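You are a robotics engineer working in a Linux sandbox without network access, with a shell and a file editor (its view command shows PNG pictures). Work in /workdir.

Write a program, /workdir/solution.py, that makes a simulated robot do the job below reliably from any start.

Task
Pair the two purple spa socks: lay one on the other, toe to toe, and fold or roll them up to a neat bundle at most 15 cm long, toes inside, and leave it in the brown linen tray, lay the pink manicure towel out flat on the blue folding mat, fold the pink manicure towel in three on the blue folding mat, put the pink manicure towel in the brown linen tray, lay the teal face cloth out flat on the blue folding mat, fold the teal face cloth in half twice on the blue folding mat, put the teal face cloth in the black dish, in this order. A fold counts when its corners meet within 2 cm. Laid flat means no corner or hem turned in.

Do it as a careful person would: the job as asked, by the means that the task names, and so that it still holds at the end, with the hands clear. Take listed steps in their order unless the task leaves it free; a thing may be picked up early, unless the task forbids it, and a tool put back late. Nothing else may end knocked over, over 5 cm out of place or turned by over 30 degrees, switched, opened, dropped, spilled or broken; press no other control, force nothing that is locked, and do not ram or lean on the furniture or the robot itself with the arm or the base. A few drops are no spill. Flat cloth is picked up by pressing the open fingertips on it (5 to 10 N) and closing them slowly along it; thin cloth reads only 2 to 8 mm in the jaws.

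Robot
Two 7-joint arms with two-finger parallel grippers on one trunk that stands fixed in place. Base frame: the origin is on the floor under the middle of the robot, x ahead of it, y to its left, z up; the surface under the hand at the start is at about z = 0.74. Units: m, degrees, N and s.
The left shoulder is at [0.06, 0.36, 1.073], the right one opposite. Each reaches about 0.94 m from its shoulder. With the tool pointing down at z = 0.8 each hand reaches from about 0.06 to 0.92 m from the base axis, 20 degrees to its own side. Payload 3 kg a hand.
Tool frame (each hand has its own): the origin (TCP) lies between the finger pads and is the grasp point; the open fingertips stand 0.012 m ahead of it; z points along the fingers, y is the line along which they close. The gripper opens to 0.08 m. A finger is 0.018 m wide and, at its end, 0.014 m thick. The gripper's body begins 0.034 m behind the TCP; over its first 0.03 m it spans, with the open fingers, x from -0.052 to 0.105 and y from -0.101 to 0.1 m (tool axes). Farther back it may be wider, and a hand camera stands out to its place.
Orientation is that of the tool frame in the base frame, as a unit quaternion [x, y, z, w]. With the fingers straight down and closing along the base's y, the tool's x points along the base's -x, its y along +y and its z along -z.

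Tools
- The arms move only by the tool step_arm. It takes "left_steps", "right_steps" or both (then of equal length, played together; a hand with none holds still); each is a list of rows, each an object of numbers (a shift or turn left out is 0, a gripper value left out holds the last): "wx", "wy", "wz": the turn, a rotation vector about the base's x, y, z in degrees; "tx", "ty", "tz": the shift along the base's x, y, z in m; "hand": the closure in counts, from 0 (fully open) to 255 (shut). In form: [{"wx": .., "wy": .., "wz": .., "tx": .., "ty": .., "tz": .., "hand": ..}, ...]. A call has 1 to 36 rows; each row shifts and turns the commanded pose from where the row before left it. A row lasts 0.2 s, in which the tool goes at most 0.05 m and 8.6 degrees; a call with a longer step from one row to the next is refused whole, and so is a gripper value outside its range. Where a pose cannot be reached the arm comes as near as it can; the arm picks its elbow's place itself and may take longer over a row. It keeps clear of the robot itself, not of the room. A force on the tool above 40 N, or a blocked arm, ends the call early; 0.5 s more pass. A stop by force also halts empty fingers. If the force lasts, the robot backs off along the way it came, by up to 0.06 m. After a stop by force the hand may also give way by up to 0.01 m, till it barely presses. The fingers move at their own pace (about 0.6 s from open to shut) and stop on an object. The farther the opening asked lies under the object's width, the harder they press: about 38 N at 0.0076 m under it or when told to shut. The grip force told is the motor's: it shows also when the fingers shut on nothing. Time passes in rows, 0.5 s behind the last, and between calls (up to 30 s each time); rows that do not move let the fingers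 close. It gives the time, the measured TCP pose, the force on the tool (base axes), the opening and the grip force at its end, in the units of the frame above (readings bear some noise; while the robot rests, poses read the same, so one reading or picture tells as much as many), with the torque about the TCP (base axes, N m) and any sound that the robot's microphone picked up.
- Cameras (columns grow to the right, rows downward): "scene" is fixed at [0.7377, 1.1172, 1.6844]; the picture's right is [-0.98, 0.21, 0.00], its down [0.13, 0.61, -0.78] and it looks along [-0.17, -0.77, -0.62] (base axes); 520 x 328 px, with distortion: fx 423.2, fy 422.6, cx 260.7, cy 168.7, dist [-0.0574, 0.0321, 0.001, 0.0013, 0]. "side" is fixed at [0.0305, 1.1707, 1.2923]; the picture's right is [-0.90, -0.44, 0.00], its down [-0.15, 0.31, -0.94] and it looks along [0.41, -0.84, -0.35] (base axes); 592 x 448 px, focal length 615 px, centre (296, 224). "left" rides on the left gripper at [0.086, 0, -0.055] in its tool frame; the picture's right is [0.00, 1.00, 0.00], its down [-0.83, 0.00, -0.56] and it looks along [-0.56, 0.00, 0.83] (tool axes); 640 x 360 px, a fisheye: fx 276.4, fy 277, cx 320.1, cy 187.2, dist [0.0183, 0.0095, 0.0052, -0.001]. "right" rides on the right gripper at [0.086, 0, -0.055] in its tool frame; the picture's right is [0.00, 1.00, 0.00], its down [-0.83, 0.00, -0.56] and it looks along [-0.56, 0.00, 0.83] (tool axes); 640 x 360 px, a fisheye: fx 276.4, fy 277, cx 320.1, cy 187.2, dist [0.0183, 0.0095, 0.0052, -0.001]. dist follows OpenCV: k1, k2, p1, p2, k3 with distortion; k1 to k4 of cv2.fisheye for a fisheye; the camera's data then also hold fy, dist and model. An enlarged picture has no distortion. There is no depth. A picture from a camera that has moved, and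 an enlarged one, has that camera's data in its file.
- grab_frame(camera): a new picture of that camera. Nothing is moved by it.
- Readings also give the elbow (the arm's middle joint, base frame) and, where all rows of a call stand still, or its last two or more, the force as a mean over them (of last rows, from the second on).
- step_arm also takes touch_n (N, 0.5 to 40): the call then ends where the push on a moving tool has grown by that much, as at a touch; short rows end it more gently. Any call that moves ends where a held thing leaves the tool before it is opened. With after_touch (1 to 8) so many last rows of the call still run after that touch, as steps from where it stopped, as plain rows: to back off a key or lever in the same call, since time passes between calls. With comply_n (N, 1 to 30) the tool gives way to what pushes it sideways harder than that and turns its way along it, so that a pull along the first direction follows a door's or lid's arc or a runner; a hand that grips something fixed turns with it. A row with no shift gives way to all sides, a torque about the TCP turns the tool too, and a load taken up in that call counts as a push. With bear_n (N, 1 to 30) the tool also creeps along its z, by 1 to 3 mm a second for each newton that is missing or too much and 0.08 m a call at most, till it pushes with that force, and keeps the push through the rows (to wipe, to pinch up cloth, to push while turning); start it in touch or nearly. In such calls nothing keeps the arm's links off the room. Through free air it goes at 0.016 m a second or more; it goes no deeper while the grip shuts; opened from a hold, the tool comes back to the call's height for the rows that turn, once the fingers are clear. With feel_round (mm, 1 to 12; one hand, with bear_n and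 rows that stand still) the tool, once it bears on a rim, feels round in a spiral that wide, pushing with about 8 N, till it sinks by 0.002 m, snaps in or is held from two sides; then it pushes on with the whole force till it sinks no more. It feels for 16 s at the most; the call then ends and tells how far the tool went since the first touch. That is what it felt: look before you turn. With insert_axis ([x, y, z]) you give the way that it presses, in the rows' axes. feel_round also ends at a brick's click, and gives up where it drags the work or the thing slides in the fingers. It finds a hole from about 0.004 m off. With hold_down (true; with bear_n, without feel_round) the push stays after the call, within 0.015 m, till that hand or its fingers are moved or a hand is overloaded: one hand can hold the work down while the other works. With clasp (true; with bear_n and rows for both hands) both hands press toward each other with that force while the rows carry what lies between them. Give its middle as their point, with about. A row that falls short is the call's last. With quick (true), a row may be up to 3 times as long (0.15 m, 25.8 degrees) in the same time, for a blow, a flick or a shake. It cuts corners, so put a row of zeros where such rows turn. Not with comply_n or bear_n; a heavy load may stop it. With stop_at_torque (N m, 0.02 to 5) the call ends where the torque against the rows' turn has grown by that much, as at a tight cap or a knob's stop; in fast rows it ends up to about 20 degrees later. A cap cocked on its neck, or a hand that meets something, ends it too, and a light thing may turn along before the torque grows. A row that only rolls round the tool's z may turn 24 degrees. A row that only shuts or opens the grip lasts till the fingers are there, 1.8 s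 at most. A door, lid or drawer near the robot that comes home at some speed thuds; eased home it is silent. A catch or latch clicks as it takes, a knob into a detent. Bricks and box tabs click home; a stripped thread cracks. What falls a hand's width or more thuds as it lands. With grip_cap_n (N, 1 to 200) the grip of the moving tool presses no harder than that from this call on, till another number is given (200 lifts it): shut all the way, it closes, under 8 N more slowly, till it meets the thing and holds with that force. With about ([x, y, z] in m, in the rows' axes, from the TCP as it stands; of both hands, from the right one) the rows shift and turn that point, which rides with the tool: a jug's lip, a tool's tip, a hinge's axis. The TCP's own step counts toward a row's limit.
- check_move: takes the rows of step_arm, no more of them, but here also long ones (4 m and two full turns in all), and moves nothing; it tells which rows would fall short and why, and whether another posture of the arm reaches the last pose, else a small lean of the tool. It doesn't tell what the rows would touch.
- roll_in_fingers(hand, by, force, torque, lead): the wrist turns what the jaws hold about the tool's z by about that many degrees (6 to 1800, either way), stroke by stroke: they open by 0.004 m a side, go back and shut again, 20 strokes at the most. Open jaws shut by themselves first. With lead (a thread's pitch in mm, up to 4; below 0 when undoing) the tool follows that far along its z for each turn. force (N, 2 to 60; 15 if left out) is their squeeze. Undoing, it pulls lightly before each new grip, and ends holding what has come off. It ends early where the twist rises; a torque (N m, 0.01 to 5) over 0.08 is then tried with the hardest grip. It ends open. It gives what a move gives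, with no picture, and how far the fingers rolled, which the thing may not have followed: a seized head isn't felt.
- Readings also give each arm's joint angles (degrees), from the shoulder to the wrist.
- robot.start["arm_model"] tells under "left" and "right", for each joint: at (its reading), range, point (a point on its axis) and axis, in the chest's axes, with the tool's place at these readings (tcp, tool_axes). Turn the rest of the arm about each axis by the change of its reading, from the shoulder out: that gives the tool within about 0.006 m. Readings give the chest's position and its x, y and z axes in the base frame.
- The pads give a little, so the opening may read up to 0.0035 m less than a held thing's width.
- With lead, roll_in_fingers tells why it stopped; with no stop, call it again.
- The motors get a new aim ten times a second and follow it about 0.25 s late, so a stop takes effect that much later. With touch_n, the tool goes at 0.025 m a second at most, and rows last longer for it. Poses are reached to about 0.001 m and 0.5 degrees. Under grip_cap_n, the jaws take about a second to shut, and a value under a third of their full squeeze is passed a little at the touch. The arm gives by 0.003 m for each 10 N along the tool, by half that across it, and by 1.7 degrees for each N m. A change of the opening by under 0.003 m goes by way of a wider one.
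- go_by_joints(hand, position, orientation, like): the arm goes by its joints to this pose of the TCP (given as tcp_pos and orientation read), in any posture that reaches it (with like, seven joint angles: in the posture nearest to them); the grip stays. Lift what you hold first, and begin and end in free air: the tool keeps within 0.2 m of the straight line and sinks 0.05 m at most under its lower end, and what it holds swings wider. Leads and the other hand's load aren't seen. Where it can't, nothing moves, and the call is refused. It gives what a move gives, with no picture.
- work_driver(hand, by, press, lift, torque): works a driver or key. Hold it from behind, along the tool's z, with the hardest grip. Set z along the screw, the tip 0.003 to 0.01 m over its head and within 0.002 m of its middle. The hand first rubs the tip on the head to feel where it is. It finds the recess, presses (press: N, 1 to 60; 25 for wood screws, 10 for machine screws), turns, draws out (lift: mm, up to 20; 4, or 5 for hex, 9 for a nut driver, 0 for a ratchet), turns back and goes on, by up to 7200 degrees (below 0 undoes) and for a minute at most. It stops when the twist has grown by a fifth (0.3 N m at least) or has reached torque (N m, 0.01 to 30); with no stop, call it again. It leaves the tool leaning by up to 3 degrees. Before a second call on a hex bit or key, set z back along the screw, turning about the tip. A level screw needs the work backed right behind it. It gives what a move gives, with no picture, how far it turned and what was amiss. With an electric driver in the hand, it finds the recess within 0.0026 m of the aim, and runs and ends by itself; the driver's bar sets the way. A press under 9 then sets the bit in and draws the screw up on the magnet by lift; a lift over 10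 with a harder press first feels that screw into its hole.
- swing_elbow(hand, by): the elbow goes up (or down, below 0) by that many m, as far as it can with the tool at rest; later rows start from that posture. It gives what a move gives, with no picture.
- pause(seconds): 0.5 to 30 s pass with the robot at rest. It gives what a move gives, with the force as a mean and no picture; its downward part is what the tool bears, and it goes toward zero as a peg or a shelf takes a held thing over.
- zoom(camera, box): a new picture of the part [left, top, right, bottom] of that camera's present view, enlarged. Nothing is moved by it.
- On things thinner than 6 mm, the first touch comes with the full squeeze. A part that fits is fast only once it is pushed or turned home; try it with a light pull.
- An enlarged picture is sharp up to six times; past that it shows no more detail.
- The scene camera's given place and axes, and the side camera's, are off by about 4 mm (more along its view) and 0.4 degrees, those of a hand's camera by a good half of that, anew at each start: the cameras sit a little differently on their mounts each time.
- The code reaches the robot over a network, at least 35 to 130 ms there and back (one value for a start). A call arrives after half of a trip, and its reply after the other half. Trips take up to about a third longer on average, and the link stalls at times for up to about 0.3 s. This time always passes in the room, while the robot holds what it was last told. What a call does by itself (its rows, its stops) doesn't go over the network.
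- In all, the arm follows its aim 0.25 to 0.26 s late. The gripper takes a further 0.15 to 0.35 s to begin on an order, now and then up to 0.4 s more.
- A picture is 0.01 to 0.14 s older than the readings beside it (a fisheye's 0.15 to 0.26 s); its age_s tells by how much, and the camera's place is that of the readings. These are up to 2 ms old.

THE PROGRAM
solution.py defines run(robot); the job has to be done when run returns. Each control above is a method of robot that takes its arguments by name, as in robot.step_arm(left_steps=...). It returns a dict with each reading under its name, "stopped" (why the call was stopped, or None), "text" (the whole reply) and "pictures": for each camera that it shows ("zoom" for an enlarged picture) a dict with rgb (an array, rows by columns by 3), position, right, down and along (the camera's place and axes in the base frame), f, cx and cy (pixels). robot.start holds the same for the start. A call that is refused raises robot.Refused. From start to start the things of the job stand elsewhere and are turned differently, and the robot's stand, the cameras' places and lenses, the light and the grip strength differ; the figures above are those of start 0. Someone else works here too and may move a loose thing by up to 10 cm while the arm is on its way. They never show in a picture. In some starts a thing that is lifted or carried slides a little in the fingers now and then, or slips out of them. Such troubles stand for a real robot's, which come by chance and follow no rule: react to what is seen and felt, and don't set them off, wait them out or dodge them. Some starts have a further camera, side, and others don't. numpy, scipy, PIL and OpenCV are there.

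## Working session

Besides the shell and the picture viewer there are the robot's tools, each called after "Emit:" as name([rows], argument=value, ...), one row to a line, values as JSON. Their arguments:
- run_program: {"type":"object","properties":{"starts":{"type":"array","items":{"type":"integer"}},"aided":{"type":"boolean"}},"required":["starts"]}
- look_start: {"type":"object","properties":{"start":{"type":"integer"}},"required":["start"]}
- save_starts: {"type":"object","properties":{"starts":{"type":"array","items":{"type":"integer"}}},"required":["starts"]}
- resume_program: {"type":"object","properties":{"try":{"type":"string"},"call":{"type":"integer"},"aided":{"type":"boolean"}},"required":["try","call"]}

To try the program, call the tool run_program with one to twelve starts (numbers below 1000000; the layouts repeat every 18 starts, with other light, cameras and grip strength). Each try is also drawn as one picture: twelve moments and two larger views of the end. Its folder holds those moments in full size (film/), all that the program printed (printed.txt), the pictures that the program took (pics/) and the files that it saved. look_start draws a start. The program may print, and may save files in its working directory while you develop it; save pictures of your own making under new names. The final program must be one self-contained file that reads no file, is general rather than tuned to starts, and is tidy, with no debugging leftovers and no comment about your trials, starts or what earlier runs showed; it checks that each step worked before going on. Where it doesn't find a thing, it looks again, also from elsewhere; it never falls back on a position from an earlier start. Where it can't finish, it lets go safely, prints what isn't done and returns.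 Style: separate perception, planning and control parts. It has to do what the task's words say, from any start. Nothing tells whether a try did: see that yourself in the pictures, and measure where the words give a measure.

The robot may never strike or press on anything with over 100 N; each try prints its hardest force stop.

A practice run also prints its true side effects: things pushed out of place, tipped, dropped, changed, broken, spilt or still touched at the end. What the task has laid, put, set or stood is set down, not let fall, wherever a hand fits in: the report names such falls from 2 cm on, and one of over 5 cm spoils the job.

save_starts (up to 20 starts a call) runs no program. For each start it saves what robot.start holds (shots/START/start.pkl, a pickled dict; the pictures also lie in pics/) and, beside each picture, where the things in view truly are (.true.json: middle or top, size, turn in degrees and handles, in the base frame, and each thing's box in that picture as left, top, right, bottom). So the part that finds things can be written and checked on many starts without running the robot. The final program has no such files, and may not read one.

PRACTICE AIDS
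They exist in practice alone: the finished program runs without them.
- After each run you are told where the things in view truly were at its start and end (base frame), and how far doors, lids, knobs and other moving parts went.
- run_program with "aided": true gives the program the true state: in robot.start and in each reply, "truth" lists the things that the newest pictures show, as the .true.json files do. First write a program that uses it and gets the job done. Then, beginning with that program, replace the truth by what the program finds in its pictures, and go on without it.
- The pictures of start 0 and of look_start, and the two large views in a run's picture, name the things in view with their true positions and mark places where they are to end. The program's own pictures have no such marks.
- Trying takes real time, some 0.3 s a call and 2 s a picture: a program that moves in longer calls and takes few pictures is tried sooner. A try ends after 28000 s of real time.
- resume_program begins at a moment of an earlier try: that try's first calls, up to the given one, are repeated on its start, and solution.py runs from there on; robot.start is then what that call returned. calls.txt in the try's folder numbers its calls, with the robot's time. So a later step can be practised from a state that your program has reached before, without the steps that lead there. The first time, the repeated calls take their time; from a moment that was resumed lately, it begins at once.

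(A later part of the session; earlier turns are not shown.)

```bash
cd /workdir; sed -n 318,360p dev/p1_perception.py; cat dev/p3_control.py
```

```text
        """The height under which that share of the cloth's top lies."""
        known = self.heights[np.isfinite(self.heights)]
        return float(np.percentile(known, percent)) if known.size else self.z

    @property
    def ridge(self):
        return self.level(97) - self.level(25)

    @property
    def is_measured(self):
        """Whether the two views agreed on most of the cloth."""
        return np.isfinite(self.heights).sum() > 0.5 * self.shape.mask.sum()

    @cached_property
    def outline(self):
        """The four sides that follow the cloth best. A side that faces the camera shows its lowest layer,
        any other its highest."""
        outline = fit_outline(self.shape)
        sharp = [corner.on_map for corner in find_corners(self) if corner.likeness > 0.4]
        corners = np.array([next((point for point in sharp if dist(point, corner) < 0.012), corner)
                            for corner in outline.corners])
        top = self.true_place(corners, max(self.level(30) - 0.003, self.z))
        inward = np.array([perp(unit(side)) for side in np.roll(corners, -1, 0) - corners])
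        for normals in (inward, np.roll(inward, 1, 0)):
            top += normals * np.maximum(((corners - top) * normals).sum(1, keepdims=True), 0)
        return Outline(top, outline.stray)

    def spread_at(self, corner, outward, top_corner):
        """How far the layers lie apart at a corner that faces outward. Which layer juts out does not show,
        so each tip is taken to lie at the height that brings it nearest to the corner of the top layer."""
        near = self.shape.outline[np.argsort(np.linalg.norm(self.shape.outline - corner, axis=1))[:90]]
        heights, tips = np.linspace(self.z, max(self.z, self.level(30) - 0.004), 10), [top_corner]
        for angle in (-25, 0, 25):
            tip = near[np.argmax(near @ turned(outward, angle))]
            tips.append(min((self.true_place(tip, z) for z in heights), key=lambda place: dist(place, top_corner)))
        return scatter(tips)

    @property
    def surface(self):
        """The points of the cloth's top, in space."""
        heights = np.nan_to_num(self.heights, nan=self.level(50)).astype(np.float32)
        heights = cv2.medianBlur(heights, 5)[self.shape.mask > 0][:, None]
        return np.c_[self.true_place(self.shape.points, heights), heights]
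# ======================================================================== control

MOST_ROWS = 36


class Unfinished(Exception):
    """A step of the job that could not be done."""


def closure(opening):
    return int(round(255 * np.clip(1 - opening / FULL_OPENING, 0, 1)))


def shift_row(shift):
    return dict(zip(("tx", "ty", "tz"), map(float, shift)))


def rows_along(poses, most_turn=8.55):
    """The shifts and turns that lead from each pose to the next."""
    rows = []
    for before, after in zip(poses, poses[1:]):
        turn = (after.rotation * before.rotation.inv()).as_rotvec(degrees=True)
        turn *= min(1.0, most_turn / (np.linalg.norm(turn) + 1e-9))
        rows.append(dict(shift_row(after.position - before.position), **dict(zip(("wx", "wy", "wz"), map(float, turn)))))
    return rows


class Arms:
    """Moves the two hands through poses and works their grippers."""

    def __init__(self, robot):
        self.robot = robot
        self.state = dict(robot.start)
        self.home_joints = {hand: list(robot.start[hand + "_joint angles"]) for hand in HANDS}
        _D["arms"] = self  # DEV

    def position(self, hand):
        return np.array(self.state[hand + "_tcp_pos"], float)

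    def rotation(self, hand):
        return Rotation.from_quat(self.state[hand + "_orientation"])

    def opening(self, hand):
        return self.state[hand + "_opening"]

    def push(self, hand):
        return self.state[hand + "_wrist_force"][2]

    def holds(self, hand):
        return 0.0009 < self.opening(hand) < 0.045 and self.state[hand + "_grip_force"] > 2

    def span(self):
        return dist(self.position("left"), self.position("right"))

    def pose(self, hand):
        """The pose that the arm is told to hold: where it is, less what it gives under a push."""
        give = 0.0003 * self.push(hand) if self.push(hand) > 2.5 else 0.0
        return Pose.of(self.position(hand) - [0, 0, give], self.rotation(hand), hand)

    def elbow_lean(self, hand):
        """How far the elbow is to the side of the upright plane through shoulder and wrist."""
        wrist = self.position(hand) - self.rotation(hand).apply([0, 0, 0.207]) - SHOULDER[hand]
        return abs(cross(unit(wrist[:2]), (self.state[hand + "_elbow"] - SHOULDER[hand])[:2]))

    def _step(self, rows, **options):
        reply = self.robot.step_arm(**{hand + "_steps": r for hand, r in rows.items()}, **options)
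        self.state.update(reply)
        if reply["stopped"] and "as was asked" not in reply["stopped"]: note("stopped:", reply["stopped"][:130])  # DEV
        trace(self)  # DEV
        return not reply["stopped"]

    def _from_here(self, paths):
        return {hand: [self.pose(hand)] + (path if isinstance(path, list) else [path]) for hand, path in paths.items()}

    def can_follow(self, paths):
        """Whether the arms would get through these poses."""
        paths = self._from_here(paths)
        rows = {hand + "_steps": rows_along([paths[hand][0]] + track, 180)
                for hand, track in interpolate(paths, 0.12, 30).items()}
        try:
            reply = self.robot.check_move(**rows)
        except self.robot.Refused:
            note("check refused")  # DEV
            return False
        if "every row" not in reply["text"]: note("check", reply["text"][:150], len(next(iter(rows.values()))))  # DEV
        return not any("would fall short" in key for key in reply)

    def move(self, paths, speed=0.24, opening=None, settle=0, within=0.01, **options):
        """Take each hand through its poses, in step with the other; True if all arrive."""
        paths = self._from_here(paths)
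        rows = {hand: rows_along([paths[hand][0]] + track) + [{}] * settle
                for hand, track in interpolate(paths, speed * ROW_TIME).items()}
        for hand, width in (opening or {}).items():
            rows[hand][0]["hand"] = closure(width)
        for first in range(0, len(next(iter(rows.values()))), MOST_ROWS):
            if not self._step({hand: r[first:first + MOST_ROWS] for hand, r in rows.items()}, **options):
                return False

        def arrived():
            return all(dist(self.position(hand), path[-1].position) < within for hand, path in paths.items())

        if not arrived():
            self._step({hand: [{}] * 2 for hand in paths})
            note("lag", {h: (self.position(h) - p[-1].position).round(3) for h, p in paths.items()}, {h: (p[-1].as_vector().round(2), round(stretch(h, p[-1]), 3)) for h, p in paths.items()})  # DEV
        return arrived()

    def route(self, poses):
        """Paths over the things on the table to these poses; a hand with none goes to rest."""
        crowded = dist(self.position("left")[:2], self.position("right")[:2]) < 0.38
        paths = {}
        for hand in HANDS:
            here, there = self.pose(hand), poses.get(hand) or rest_pose(hand, poses.get(OTHER[hand]))
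            first, last = (pose.at_height(max(pose.position[2], TRAVEL_Z)) for pose in (here, there))
            stops = [first] + [first.shifted([0.03, 0.12 * SIDE[hand], 0.03])] * crowded
            stops += [stops[-1].towards(last, 0.5), last]
            paths[hand] = [within_reach(hand, pose) for pose in stops] + [there]
        return paths

    def travel(self, poses, opening=None, settle=0):
        """Go to these poses with empty hands; if the arms get stuck, try again from rest."""
        if self.move(self.route(poses), opening=opening, settle=settle):
            return True
        self.withdraw()
        return self.move(self.route(poses), opening=opening, settle=settle)

    def withdraw(self):
        """Bring the hands to rest one at a time, by the joints where the straight way is barred."""
        for hand in HANDS + HANDS:
            rest = rest_pose(hand)
            if dist(self.position(hand), rest.position) < 0.01:
                continue
            path = {hand: self.route({})[hand]}
            if self.can_follow(path) and self.move(path):
                continue
            self.lift([hand], max(TRAVEL_Z - self.position(hand)[2], 0.01))
            self._go_by_joints(hand, rest)

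    def _go_by_joints(self, hand, pose):
        """Go to a pose in free air, in the posture nearest to the one at the start."""
        with suppress(self.robot.Refused):
            self.state.update(self.robot.go_by_joints(hand=hand, position=pose.position.tolist(),
                                                      orientation=pose.rotation.as_quat().tolist(),
                                                      like=self.home_joints[hand]))
        note("by joints", hand, self.state[hand + "_joint angles"], round(self.elbow_lean(hand), 3))  # DEV

    def straighten(self):
        """Bring an elbow that has drifted to the side upright again, and untwist the upper arm."""
        for hand in HANDS:
            if self.elbow_lean(hand) > 0.11 and abs(self.state[hand + "_joint angles"][2]) < 85:
                note("elbow", hand, round(self.elbow_lean(hand), 3), self.state[hand + "_joint angles"])  # DEV
                with suppress(self.robot.Refused):
                    self.state.update(self.robot.swing_elbow(hand=hand, by=0.25))
            if abs(self.state[hand + "_joint angles"][2]) >= 85:
                note("twisted", hand, round(self.elbow_lean(hand), 3), self.state[hand + "_joint angles"])  # DEV
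                self._go_by_joints(hand, self.pose(hand))

    def lift(self, hands, by=0.06):
        return self.move(hover({hand: self.pose(hand) for hand in hands}, by))

    def open_jaws(self, hands, opening, shift, rows):
        """Open the jaws evenly while the hands shift."""
        return self._step({hand: [dict(shift_row(np.asarray(shift) / rows), hand=closure(width))
                                  for width in np.linspace(self.opening(hand), opening, rows + 1)[1:]] for hand in hands})

    def press(self, hands, force):
        """Creep down till the fingertips bear on what lies under them; False if an arm is stopped."""
        for rows in (6, 5, 5, 5):
            if not self._step({hand: [{}] * rows for hand in hands}, bear_n=force):
                return False
            if all(self.push(hand) > 0.6 * force for hand in hands):
                break
        return True

    def pinch(self, grips):
        """Press the open fingertips on the cloth and sweep the outer ones up to the inner ones."""
        force = max(grip.force for grip in grips.values())
        if not self.press(grips, force):
            return False
        steps = {}
        for hand, grip in grips.items():
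            poses, widths = zip(*grip.closing(self.pose(hand), self.opening(hand)))
            rows = rows_along((self.pose(hand),) + poses)
            steps[hand] = [dict(row, hand=closure(width)) for row, width in zip(rows, widths)]
        if not self._step(steps, bear_n=force) or any(self.state[hand + "_grip_force"] < 15 for hand in grips):
            self._step({hand: [{"hand": closure(0.0)}] * 2 for hand in grips})
        note("pinch", {h: (round(float(self.position(h)[2]), 4), self.opening(h), self.state[h + "_grip_force"], self.push(h)) for h in grips})  # DEV
        return all(self.holds(hand) for hand in grips)

    def pull_taut(self, widest):
        """Draw the two hands apart till the cloth between them is taut."""
        apart = unit(self.position("left") - self.position("right"))
        count = int(np.clip((widest - self.span()) / 0.006, 1, MOST_ROWS - 1))
        self._step({hand: [shift_row(apart * step * SIDE[hand]) for step in [0.003] * count + [-0.004]] for hand in HANDS},
                   touch_n=3.0, after_touch=1)

    def carry(self, paths, speed, settle=0):
        """Move with cloth in the hands; if that fails, set it down and return False."""
        if self.move(paths, speed, settle=settle, within=0.035) and all(self.holds(hand) for hand in paths):
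            return True
        self.set_down(list(paths))
        return False

    def set_down(self, hands):
        """Lower what the hands hold till it lies on something, and let go."""
        if any(self.holds(hand) for hand in hands):
            for height, options in ((0.83, {}), (0.775, {"touch_n": 4.0})):
                self.move({hand: within_reach(hand, self.pose(hand).at_height(min(height, self.position(hand)[2] - 0.001)))
                           for hand in hands}, 0.15, **options)
        self.let_go(hands)

    def finish(self):
        """Set down whatever is still held and bring the hands clear of everything."""
        with suppress(self.robot.Refused):
            holding = [hand for hand in HANDS if self.holds(hand)]
            if holding:
                self.set_down(holding)
            self.withdraw()

    def let_go(self, hands, opening=0.045):
        if not self.open_jaws(hands, opening, [0, 0, 0.004], 3):
            self._step({hand: [{"hand": closure(opening)}] for hand in hands})
        self.lift(hands)

    def smooth_off(self, hands, way, opening):
        """Let go with the fingertips on the cloth, so that the outer one smooths the pinched end out."""
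        self._step({hand: [{}] * 3 for hand in hands}, bear_n=3.0)
        self.open_jaws(hands, opening, at(way * (opening / 2 - 0.003), 0), 4)
        self.lift(hands)

    def slip_off(self, hands, way, by=0.045, opening=0.06, rise=0.0):
        """Let go just above the table while moving on, so that the hem runs out of the fingers."""
        self.open_jaws(hands, opening, at(way * by, rise), 5)
        self.move({hand: self.pose(hand).shifted(at(way * 0.004, 0.002)) for hand in hands}, settle=1)
        self.lift(hands, 0.05)

    def sweep_off(self, hands, way):
        """Let go of a folded flap and brush its edge over, that way."""
        self.open_jaws(hands, 0.05, at(way * 0.015, 0.003), 3)
        self.move({hand: [within_reach(hand, self.pose(hand).shifted(at(way * ahead, up)), 6.0)
                          for ahead, up in ((0.008, 0.012), (0.045, 0.018), (0.05, 0.07))] for hand in hands}, 0.1)


class Eyes:
    """Takes the hands' cameras to the things and remembers where they were seen."""

    SEARCH = [np.array(place) for place in ((0.45, -0.2), (0.75, -0.2), (0.5, 0.35), (0.75, 0.2), (0.45, -0.5),
                                            (0.75, -0.5), (0.35, 0.1), (0.75, 0.5))]

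    def __init__(self, robot, arms):
        self.robot, self.arms = robot, arms
        self.lenses = {}
        self.offsets = dict.fromkeys(HANDS, 0.0)
        self.dazzled = set()    # the hands whose cameras have washed a cloth out
        self.windows = {}       # for each thing the middle and the half size of the place to look at
        self.fixtures = {}      # the outlines of the mat, the tray and the dish

    @property
    def mat(self):
        return self.fixtures.get(MAT)

    @property
    def containers(self):
        return [shape for thing, shape in self.fixtures.items() if thing is not MAT]

    def _picture(self, hand, box=None):
        if box is None:
            picture = self.lenses[hand] = self.robot.grab_frame(camera=hand)["pictures"][hand]
        else:
            reply = self.robot.zoom(camera=hand, box=box)
            picture = reply["pictures"]["zoom"]
            _D["truth"] = reply.get("truth")  # DEV
        return dict(picture, position=picture["position"] - picture["along"] * self.offsets[hand] / picture["along"][2])

    def _close_picture(self, hand, points):
        """An enlarged picture from a hand's camera that takes in these points."""
        position, rotation = self.arms.position(hand), self.arms.rotation(hand)
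        axes = rotation.apply(CAMERA_AXES_IN_TOOL)
        lens = dict(self.lenses.get(hand) or self._picture(hand), position=position + rotation.apply(CAMERA_IN_TOOL),
                    right=axes[0], down=axes[1], along=axes[2])
        u, v = project(lens, points)
        rows, cols = lens["rgb"].shape[:2]
        return self._picture(hand, [int(np.clip(u.min(), 0, cols - 40)), int(np.clip(v.min(), 0, rows - 40)),
                                    int(np.clip(u.max(), 40, cols)), int(np.clip(v.max(), 40, rows))])

    def _go_and_look(self, hand, pose):
        self.arms.travel({hand: pose}, opening={hand: FULL_OPENING}, settle=3)

    def _lookout(self, place):
        """The hand that is to look at a place: the other one if the nearer one's camera is too bright."""
        hand = nearer_hand(place + Y * 0.22)
        return OTHER[hand] if self.dazzled == {hand} and self.mat.clearance(place) > 0 else hand

    def _look_at(self, hand, middle, half, z):
        """Look down on a part of the table from two places. A wide picture is less bright than an enlarged one."""
        grid = Grid(middle, half, 0.001)
        border = grid.points(z)[::20, ::20].reshape(-1, 3)
        poses = view_poses(hand, middle, float(np.clip(max(half[0] / 0.46, half[1] / 0.7), 0.28, 0.5)))
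        pictures = []
        for pose in poses:
            self._go_and_look(hand, pose)
            pictures.insert(0, self._picture(hand) if self.dazzled == set(HANDS) else self._close_picture(hand, border))
        self.arms.straighten()
        return grid, pictures

    def expect(self, thing, points, margin=0.05):
        """Note that a thing should now lie around these points."""
        low, high = np.min(points, 0), np.max(points, 0)
        self.windows[thing] = (low + high) / 2, np.minimum((high - low) / 2 + margin, [0.23, 0.34])

    def locate(self, thing):
        """Find a thing in a wide picture from above: where it was last seen, or else all over the table."""
        places = ([self.windows[thing][0]] if thing in self.windows else []) + self.SEARCH
        recentred = 0
        while places:
            place = places.pop(0)
            hand = nearer_hand(place)
            self._go_and_look(hand, view_poses(hand, place, 0.48)[1])
            picture, shapes = self._picture(hand), []
            dump("wide", picture)  # DEV
            for other in THINGS:
                if other is not thing and other in self.windows:
                    continue
                found = find_thing(picture, other, self.mat)[:2 if other is SOCKS else 1]
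                if len(found) == 2 and dist(found[0].middle, found[1].middle) > 0.6:    # too far apart for one view
                    found = [min(found, key=lambda shape: shape.middle[1])]
                if found and (other is MAT or self.mat is not None):
                    if other.rigid:
                        self.fixtures[other] = found[0]
                    self.expect(other, np.vstack([shape.box for shape in found]), 0.06)
                    shapes = found if other is thing else shapes
            if shapes and thing.rigid and dist(shapes[0].centre, place) > 0.2 and recentred < 2:
                places.insert(0, shapes[0].centre)
                recentred += 1
            elif shapes:
                return shapes[0]
        raise Unfinished("the " + thing.name + " could not be found")

    def find_mat(self):
        """Find the mat, and use it to tell how high the hands' cameras really are."""
        self.locate(MAT)
        for hand in reversed(HANDS):
            grid, pictures = self._look_at(hand, self.mat.centre, np.array([0.2, 0.29]), MAT_Z)
            self.offsets[hand] += camera_offset(pictures, grid)
            note("offset", hand, self.offsets[hand], self.mat.centre, self.mat.length, self.mat.width)  # DEV

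    def watch(self, thing):
        """The cloths of a thing seen from close by, the largest first."""
        cloths = []
        for attempt in range(5):
            if thing not in self.windows or (attempt and not cloths):
                self.locate(thing)
            hand = self._lookout(self.windows[thing][0])
            grid, pictures = self._look_at(hand, *self.windows[thing], thing.z)
            if hand not in self.dazzled and any(is_washed_out(picture, self.mat) for picture in pictures):
                note("dazzled", hand)  # DEV
                self.dazzled.add(hand)
                return self.watch(thing)
            dump(thing.colour, (pictures, *self.windows[thing], thing.z))  # DEV
            cloths = see_cloths(pictures, grid, thing.z, thing.colour)
            whole = all(cloth.whole for cloth in cloths)
            if cloths:
                self.expect(thing, np.vstack([cloth.shape.outline for cloth in cloths]), 0.045 if whole else 0.09)
                if (whole and cloths[0].is_measured) or attempt == 4:
                    report(thing, cloths)  # DEV
                    return cloths
            note("cut off")  # DEV
        raise Unfinished("the " + thing.name + " could not be seen")

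    def shift_of(self, hand, thing, points):
        """How far a thing has been moved, as a hand just above it sees it."""
        picture = self._picture(hand)
        shift = displacement(picture, thing, points, self.mat)
        if thing.rigid or shift.any(): dump("near" + thing.colour, (picture, points))  # DEV
        return shift
```

```bash
cd /workdir; nproc; ls runs | sed 's/_.*//' | uniq -c | tr '\n' ' '; echo; for r in runs/024_*; do echo "== $r"; grep -E 'CYCLE|FLAP|FLAT |TOWED' $r/log.txt | sed -E 's/ gap.*//; s/\.0([],])/\1/g' | awk '{printf "%s | ", $0} /TOWED/{print ""}'; echo; done | cut -c1-420
```

```text
2
      1 002       4 003      12 004      12 005       1 006       1 007       6 008      12 009      12 010      12 011      12 013      12 014      12 015      12 016      12 017      12 018      12 019      12 020      12 021      12 022      12 024 
== runs/024_start100
[287|1228s] CYCLE 0 | [405|1621s] FLAT 27 | [435|1682s] FLAP 0 [[-2, -0], [-6, -0]] | [473|1807s] FLAP 1 [[-2, 1], [-4, 1]] | [514|1986s] TOWED True 36 | 
[527|2008s] CYCLE 1 | [776|2754s] FLAT 47 | [804|2808s] FLAP 0 [[-3, -1], [-9, -1]] | [825|2858s] FLAP 0 [[-0, -2], [-2, -2]] | [846|2919s] FLAP 1 [[-3, -4], [-2, -4]] | [884|3045s] TOWED True 55 | 
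[897|3066s] CYCLE 2 | [1036|3452s] FLAT 63 | [1063|3493s] FLAP 0 [[-7, 0], [-4, 0]] | [1084|3531s] FLAP 1 [[1, -5], [2, -5]] | [1124|3615s] TOWED True 70 | 
[1136|3629s] CYCLE 3 | [1249|3864s] FLAT 76 | [1285|3923s] FLAP 0 [[-21, 2], [-42, 2]] | [1310|3960s] FLAP 0 [[-8, 1], [-10, 1]] | [1333|3992s] FLAP 0 [[-3, 1], [-7, 1]] | [1358|4024s] FLAP 0 [[-1, -1], [-5, -1]] | 
== runs/024_start101
[129|702s] CYCLE 0 | [270|1131s] FLAT 16 | [300|1202s] FLAP 0 [[-2, -3], [0, -3]] | [321|1255s] FLAP 1 [[-0, 5], [1, 5]] | [360|1386s] TOWED True 24 | 
[363|1393s] CYCLE 1 | [767|2861s] FLAT 40 | [794|2934s] FLAP 0 [[-6, -2], [-6, -2]] | [814|2995s] FLAP 1 [[-4, -3], [-3, -3]] | [852|3134s] TOWED True 47 | 
[856|3142s] CYCLE 2 | [1011|3602s] FLAT 54 | [1039|3648s] FLAP 0 [[4, 5], [-5, 5]] | [1062|3684s] FLAP 0 [[4, 1], [-4, 1]] | [1084|3726s] FLAP 1 [[1, -5], [6, -5]] | [1120|3839s] TOWED True 62 | 

== runs/024_start90
[385|1841s] CYCLE 0 | [626|2628s] FLAT 39 | [656|2695s] FLAP 0 [[-7, 1], [-3, 1]] | [678|2736s] FLAP 1 [[5, -5], [5, -5]] | [721|2870s] TOWED True 47 | 
[732|2887s] CYCLE 1 | [1020|3691s] FLAT 59 | [1050|3755s] FLAP 0 [[-8, -4], [-2, -4]] | [1069|3790s] FLAP 0 [[19, 0], [-2, 0]] | 
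== runs/024_start91
[389|1801s] CYCLE 0 | [476|2139s] FLAT 35 | [506|2226s] FLAP 0 [[1, -0], [-5, -0]] | [527|2289s] FLAP 1 [[-6, -2], [-2, -2]] | [567|2431s] TOWED True 43 | 
[579|2452s] CYCLE 1 | [776|2989s] FLAT 53 | [804|3064s] FLAP 0 [[20, 1], [3, 1]] | [804|3064s] CYCLE 2 | [1070|3754s] FLAT 64 | [1100|3814s] FLAP 0 [[-3, -2], [-14, -2]] | [1122|3852s] FLAP 0 [[0, -0], [-9, -0]] | [1145|3892s] FLAP 0 [[1, -2], [-8, -2]] | [1167|3922s] FLAP 0 [[2, -3], [-3, -3]] | [1187|3961s] FLAP 1 [[-0, -5], [4, -5]] | [1228|4047s] TOWED True 74 | 

== runs/024_start92
[470|1798s] CYCLE 0 | [720|2767s] FLAT 51 | [750|2818s] FLAP 0 [[-0, -1], [-4, -1]] | [772|2870s] FLAP 1 [[5, 2], [1, 2]] | [815|3038s] TOWED True 59 | 
[818|3045s] CYCLE 1 | [1152|3973s] FLAT 72 | [1181|4018s] FLAP 0 [[-3, -1], [-6, -1]] | [1204|4061s] FLAP 1 [[1, -5], [-11, -5]] | [1246|4164s] TOWED True 79 | 

== runs/024_start93
[486|2317s] CYCLE 0 | [580|2598s] FLAT 38 | [607|2649s] FLAP 0 [[-7, -0], [-5, -0]] | [629|2703s] FLAP 0 [[-2, -1], [-2, -1]] | [651|2751s] FLAP 1 [[-3, -1], [4, -1]] | [698|2898s] TOWED True 48 | 
[705|2911s] CYCLE 1 | [851|3350s] FLAT 55 | [881|3423s] FLAP 0 [[-6, -1], [-13, -1]] | [905|3470s] FLAP 0 [[-2, -2], [-2, -2]] | [928|3519s] FLAP 1 [[-0, 1], [2, 1]] | [969|3611s] TOWED True 63 | 
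[977|3619s] CYCLE 2 | [1205|4137s] FLAT 73 | [1229|4206s] FLAP 0 [[-9, 0], [-6, 0]] | [1249|4249s] FLAP 0 [[-4, -2], [-3, -2]] | [1271|4307s] FLAP 1 [[-3, -1], [9, -1]] |     dish=eyes.locate(DISH); turn=t.tow_in(dish,t.tow.lead); tag('stowed'); t.watch(); note('TOWED',dish.contains(t.cloths[0]),_D['lastd']) | 

== runs/024_start94
[498|2070s] CYCLE 0 | [577|2331s] FLAT 41 | [605|2403s] FLAP 0 [[-6, -1], [-9, -1]] | [626|2470s] FLAP 0 [[2, 0], [-3, 0]] | [646|2528s] FLAP 1 [[-3, -5], [3, -5]] | [685|2637s] TOWED True 50 | 
[697|2651s] CYCLE 1 | [834|3030s] FLAT 58 | [862|3111s] FLAP 0 [[3, -2], [-3, -2]] | [883|3172s] FLAP 1 [[1, 5], [-10, 5]] | [922|3312s] TOWED True 65 | 
[934|3332s] CYCLE 2 | [1061|3623s] FLAT 72 | [1092|3676s] FLAP 0 [[-6, -4], [-2, -4]] | [1114|3710s] FLAP 0 [[2, -0], [-2, -0]] | [1135|3761s] FLAP 1 [[-7, -6], [0, -6]] | [1172|3867s] TOWED True 80 | 

== runs/024_start95
[158|741s] CYCLE 0 | [249|975s] FLAT 16 | [279|1044s] FLAP 0 [[-7, -3], [23, -3]] | [279|1044s] CYCLE 1 | [540|1926s] FLAT 27 | [569|2017s] FLAP 0 [[2, 2], [1, 2]] | [591|2088s] FLAP 1 [[4, -1], [21, -1]] | [635|2268s] TOWED True 36 | 
[642|2281s] CYCLE 2 | [912|3068s] FLAT 47 | [943|3158s] FLAP 0 [[10, -2], [5, -2]] | [962|3213s] FLAP 1 [[-4, 8], [0, 8]] | [1004|3360s] TOWED True 54 | 
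[1012|3370s] CYCLE 3 | [1130|3617s] FLAT 60 | [1160|3670s] FLAP 0 [[1, -3], [1, -3]] | [1182|3729s] FLAP 1 [[-14, 1], [-10, 1]] | [1223|3841s] TOWED True 67 | 

== runs/024_start96
[496|2091s] CYCLE 0 | [704|2765s] FLAT 41 | [734|2812s] FLAP 0 [[2, 4], [4, 4]] | [755|2861s] FLAP 1 [[9, -3], [17, -3]] | [796|3011s] TOWED True 49 | 
[808|3030s] CYCLE 1 | [984|3553s] FLAT 57 | [1012|3599s] FLAP 0 [[0, -1], [-5, -1]] | [1034|3640s] FLAP 1 [[-3, -3], [8, -3]] | [1074|3730s] TOWED True 64 | 

== runs/024_start97
[485|2237s] CYCLE 0 | [661|2746s] FLAT 44 | [690|2795s] FLAP 0 [[-9, -1], [-5, -1]] | [710|2830s] FLAP 0 [[-2, 1], [-2, 1]] | [731|2886s] FLAP 1 [[2, -6], [6, -6]] | [772|3047s] TOWED True 53 | 
[780|3058s] CYCLE 1 | [874|3338s] FLAT 58 | [902|3404s] FLAP 0 [[-4, -0], [-8, -0]] | [925|3451s] FLAP 0 [[-0, 1], [-5, 1]] | [945|3503s] FLAP 1 [[-9, -1], [10, -1]] | [985|3603s] TOWED True 66 | 
[992|3611s] CYCLE 2 | [1240|4196s] FLAT 77 | [1269|4268s] FLAP 0 [[0, -2], [-11, -2]] | [1288|4311s] FLAP 0 [[2, -3], [-2, -3]] | 
== runs/024_start98
[95|365s] CYCLE 0 | [175|572s] FLAT 13 | [203|637s] FLAP 0 [[4, 3], [-3, 3]] | [225|691s] FLAP 1 None | [241|732s] FLAP 1 [[10, 0], [17, 0]] | [282|860s] TOWED True 22 | 
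[285|865s] CYCLE 1 | [386|1107s] FLAT 28 | [414|1167s] FLAP 0 [[-8, 1], [-12, 1]] | [435|1209s] FLAP 0 [[0, 0], [-8, 0]] | [458|1252s] FLAP 0 [[0, -0], [-3, -0]] | [479|1305s] FLAP 1 [[-4, 1], [8, 1]] | [520|1466s] TOWED True 37 | 
[523|1476s] CYCLE 2 | [790|2413s] FLAT 49 | [818|2479s] FLAP 0 [[8, -2], [-12, -2]] | [837|2519s] FLAP 0 [[8, -2], [-3, -2]] | [860|2573s] FLAP 1 [[3, 10], [-1, 10]] | [899|2686s] TOWED True 57 | 
[903|2691s] CYCLE 3 | [1032|3075s] FLAT 63 | [1060|3143s] FLAP 0 [[0, 4], [-10, 4]] | [1082|3188s] FLAP 0 [[-0, 1], [-1, 1]] | [1102|3243s] FLAP 1 [[-8, -3], [12, -3]] | [1140|3368s] TOWED True 71 | 
[1152|3385s] CYCLE 4 | [1292|3691s] FLAT 79 | [1321|3750s] FLAP 0 [[-0, -1], [-10, -1]] | [1341|3784s] FLAP 0 [[1, -2], [-4, -2]] | [1362|3829s] FLAP 1 [[5, 3], [-10, 3]] | [1400|3916s] TOWED True 87 | 

== runs/024_start99
[111|570s] CYCLE 0 | [192|772s] FLAT 12 | [222|835s] FLAP 0 [[1, 4], [-8, 4]] | [244|878s] FLAP 0 [[-0, -1], [-2, -1]] | [266|931s] FLAP 1 [[-0, -1], [5, -1]] | [314|1067s] TOWED True 22 | 
[327|1087s] CYCLE 1 | [659|2180s] FLAT 36 | [689|2259s] FLAP 0 [[-8, -2], [-7, -2]] | [711|2306s] FLAP 0 [[-6, -1], [-4, -1]] | [733|2365s] FLAP 1 [[0, -6], [-5, -6]] | [775|2513s] TOWED True 44 | 
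[788|2533s] CYCLE 2 | [1138|3545s] FLAT 58 | [1167|3590s] FLAP 0 [[-8, -0], [-6, -0]] | [1189|3619s] FLAP 0 [[1, 1], [-5, 1]] | [1212|3661s] FLAP 1 [[5, -3], [9, -3]] | [1252|3766s] TOWED True 66 | 
```

```bash
cd /workdir; cat dev/mont2.py; ls runs/024_start98 | sed -E 's/[0-9]+/N/g' | sort | uniq -c; ls runs/024_start98/pics | head -8; ls runs/024_start98/pics | wc -l; cat dev/devlib.py; sed -n 1,75p dev/p0_head.py
```

```text
import sys,glob,re,cv2,numpy as np
px,C=int(sys.argv[3]),int(sys.argv[4]); ims=[]; lim=int(sys.argv[5]) if len(sys.argv)>5 else 999
for run in sorted(sum((glob.glob('/workdir/runs/'+g) for g in sys.argv[1].split(',')),[])):
    fs=[f for f in sorted(glob.glob(run+'/m*.png')) if re.search(sys.argv[2],f.split('/')[-1])][:lim]
    for f in fs:
        im=cv2.imread(f); s=px/max(im.shape[:2]); im=cv2.resize(im,None,fx=s,fy=s,interpolation=cv2.INTER_AREA); o=np.zeros((px,px,3),np.uint8); o[:im.shape[0],:im.shape[1]]=im[:px,:px]
        cv2.putText(o,run.split('start')[1]+' '+re.sub('pink_|teal_|purple_','',f.split('/')[-1][1:-4]),(3,px-5),0,0.45,(0,255,255),1); ims.append(o)
ims+=[ims[0]*0]*(-len(ims)%C); cv2.imwrite('/workdir/v/a.png',np.vstack([np.hstack(ims[i:i+C]) for i in range(0,len(ims),C)]))
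      1 calls.txt
      5 dN_nearblack.pkl
      5 dN_purple.pkl
     16 dN_side.pkl
     52 dN_teal.pkl
     10 dN_wide.pkl
      1 film
      1 film.png
      1 log.txt
      5 mN_carried.png
      2 mN_purple_foot.png
      1 mN_purple_half.png
      2 mN_purple_pairing.png
     10 mN_teal_fold.png
      5 mN_teal_look.png
      6 mN_teal_nudged.png
      7 mN_teal_plucked.png
      8 mN_teal_spread.png
      5 mN_teal_stowed.png
      3 mN_teal_stroked.png
      8 mN_teal_unfurled.png
      1 pics
      1 printed.txt
      1 solution.py
      1 trace.txt
000_left.json
000_left.png
000_right.json
000_right.png
000_scene.json
000_scene.png
000_side.json
000_side.png
418
import os, time, pickle, traceback
_D={'n':0,'arms':None,'t0':time.time()}
def note(*a):
    ar=_D['arms']
    with open('log.txt','a') as f:
        print('[%.0f|%.0fs]'%(ar.state['clock'] if ar else 0,time.time()-_D['t0']),*a,file=f)
def keep(tag,rgb):
    _D['n']+=1; cv2.imwrite('m%03d_%s.png'%(_D['n'],tag),np.ascontiguousarray(rgb[...,::-1])); note('pic',_D['n'],tag)
def dump(tag,obj):
    _D['d']=_D.get('d',0)+1; _D['lastd']=_D['d']
    pickle.dump(obj,open('d%03d_%s.pkl'%(_D['d'],tag),'wb'))
def startno():
    import re
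    return int(re.findall(r'start(\d+)',os.getcwd())[-1])
def spy(cam,P,rad,tag=None):
    ar=_D['arms']; P=np.array(P,float)
    if cam not in _D: _D[cam]=ar.robot.grab_frame(camera=cam)['pictures'][cam]
    c=_D[cam]; u,v=project(c,P); a=c['f']*rad/dist(P,c['position']); H,W=c['rgb'].shape[:2]
    try: keep(tag or cam,ar.robot.zoom(camera=cam,box=[int(max(0,u-a)),int(max(0,v-a)),int(min(W,u+a)),int(min(H,v+a))])['pictures']['zoom']['rgb'])
    except Exception as e: note('spy failed',e)
def truth(name):
    return [t for t in (_D['arms'].state.get('truth') or []) if name in t['name']]
np.set_printoptions(precision=4,suppress=True,linewidth=200)
def heat(h,lo,hi):
    im=cv2.applyColorMap(np.uint8(np.clip((np.nan_to_num(h,nan=lo)-lo)/(hi-lo),0,1)*255),cv2.COLORMAP_TURBO)[...,::-1].copy(); im[np.isnan(h)]=0; return im
def draw_cloth(cloth,corners=(),marks=()):
    im=cloth.rgb.copy(); g=cloth.shape.grid
    for c in corners:
        p=tuple(int(v) for v in g.to_cell(c.point)); cv2.circle(im,p,3,(255,255,0),1)
        cv2.putText(im,'%d/%d/%d'%(100*c.likeness,c.angle,1000*(c.height-MAT_Z)),(p[0]-25,p[1]-6),0,0.42,(255,255,255),1)
    for m in marks: cv2.circle(im,tuple(int(v) for v in g.to_cell(m[:2])),7,(0,255,0),2)
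    h=cv2.resize(heat(cloth.heights,0.74,0.78),None,fx=1/3,fy=1/3,interpolation=cv2.INTER_AREA); im[:h.shape[0],:h.shape[1]][h.any(2)]=h[h.any(2)]
    return im
def ticket():
    import fcntl
    with open('/workdir/dev/ticket','r+') as f:
        fcntl.flock(f,fcntl.LOCK_EX); n=int(f.read() or 0); f.seek(0); f.write(str(n+1)); return n
V={}
def trace(arms):
    with open('trace.txt','a') as f:
        print('%.1f'%arms.state['clock'],*['%s %s lean %.2f %s'%(h[0],arms.pose(h).as_vector().round(2).tolist(),arms.elbow_lean(h),[round(j) for j in arms.state[h+'_joint angles']]) for h in HANDS],file=f)
def true_corners(thing):
    return [np.array(t['corners']) for t in (_D.get('truth') or []) if t['name'][:12]==thing.name[:12] and 'corners' in t]
def report(thing,cloths):
    c=cloths[0]; im=draw_cloth(c); T=true_corners(thing)
    if not T and 'truth' in _D['arms'].robot.start:
        _D['truth']=_D['arms'].robot.grab_frame(camera=nearer_hand(c.shape.centre+Y*0.22)).get('truth'); T=true_corners(thing); note('truth by wide')
    for k,C in enumerate(T):
        for i,p in enumerate(C):
            q=c.eye[:2]+(p[:2]-c.eye[:2])*(c.eye[2]-c.z)/(c.eye[2]-p[2]); cv2.circle(im,tuple(int(v) for v in c.shape.grid.to_cell(q)),3,[(255,255,0),(255,0,0),(0,0,255),(255,255,255)][i if len(T)==1 else 3*k],-1)
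    keep(thing.colour+'_'+_D.pop('tag','look'),im); _D['T']=T; note('dump',_D['lastd'])
    note('TRUE',thing.colour,[C.round(4).tolist() for C in T])
def tag(t): _D['tag']=t
def spread_of(C):
    C=np.array(C)[:,:2]; return round(float(np.linalg.norm(C[:,None]-C[None],axis=2).max()),4)


"""Pairs and bundles two socks, and flattens, folds and stows a towel and a face cloth.

The file has four parts: perception (pictures to shapes on the table), planning (shapes to
grips and paths), control (grips and paths to robot calls) and the job that ties them together.
Lengths are in metres and angles in degrees, in the base frame.
"""
import time
from contextlib import suppress
from dataclasses import dataclass, replace
from functools import cached_property
from itertools import combinations

import cv2
import numpy as np
from scipy.spatial.transform import Rotation

cv2.setNumThreads(1)

HANDS = ("left", "right")
SIDE = {"left": 1.0, "right": -1.0}
OTHER = {"left": "right", "right": "left"}
SHOULDER = {"left": np.array([0.06, 0.36, 1.073]), "right": np.array([0.06, -0.36, 1.073])}
X, Y = np.array([1.0, 0.0]), np.array([0.0, 1.0])
TABLE_Z = 0.74
MAT_Z = 0.743
FINGERTIP = 0.012           # how far the fingertips stand ahead of the TCP
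FINGER_THICKNESS = 0.014
FULL_OPENING = 0.08
CAMERA_IN_TOOL = np.array([0.086, 0.0, -0.055])
CAMERA_AXES_IN_TOOL = np.array([[0.0, 1.0, 0.0], [-0.8274, 0.0, -0.5617], [-0.5617, 0.0, 0.8274]])


def unit(v):
    v = np.asarray(v, float)
    return v / (np.linalg.norm(v) + 1e-12)


def dist(a, b):
    return float(np.linalg.norm(np.asarray(a, float) - np.asarray(b, float)))


def scatter(points):
    """The greatest distance between two of these points."""
    points = np.asarray(points)
    return float(np.linalg.norm(points[:, None] - points[None], axis=2).max())


def heading(v):
    return float(np.degrees(np.arctan2(v[1], v[0])))


def direction(angle):
    return np.array([np.cos(np.radians(angle)), np.sin(np.radians(angle))])


def perp(v):
    return np.array([-v[1], v[0]])


def turned(v, angle):
    return v * np.cos(np.radians(angle)) + perp(v) * np.sin(np.radians(angle))


def cross(a, b):
    return a[..., 0] * b[..., 1] - a[..., 1] * b[..., 0]


def wrap(angle, middle=0.0, period=360.0):
    return (angle - middle + period / 2) % period - period / 2 + middle


def at(xy, z):
    return np.array([xy[0], xy[1], z], float)
```

```bash
cd /workdir; grep -h 'TRUE teal' runs/024_start98/log.txt | tail -2 | cut -c1-200; for n in 016 017 018 019 020 021 024; do echo $n $(cat runs/${n}_*/log.txt 2>/dev/null | grep -c 'TRUE teal \[\[') $(cat runs/${n}_*/log.txt 2>/dev/null| grep -c 'TRUE teal \[\]'); done; python3 dev/mont2.py '024_start98,024_start96,024_start94,024_start91' 'carried|stowed' 300 6
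```

```text
[1362|3829s] TRUE teal [[[0.585, -0.002, 0.749], [0.596, 0.129, 0.76], [0.474, 0.136, 0.76], [0.467, 0.008, 0.757]]]
[1400|3916s] TRUE teal [[[0.709, -0.334, 0.756], [0.827, -0.297, 0.771], [0.806, -0.189, 0.763], [0.677, -0.209, 0.762]]]
016 0 0
017 370 0
018 569 0
019 305 0
020 286 0
021 0 0
024 398 0
```

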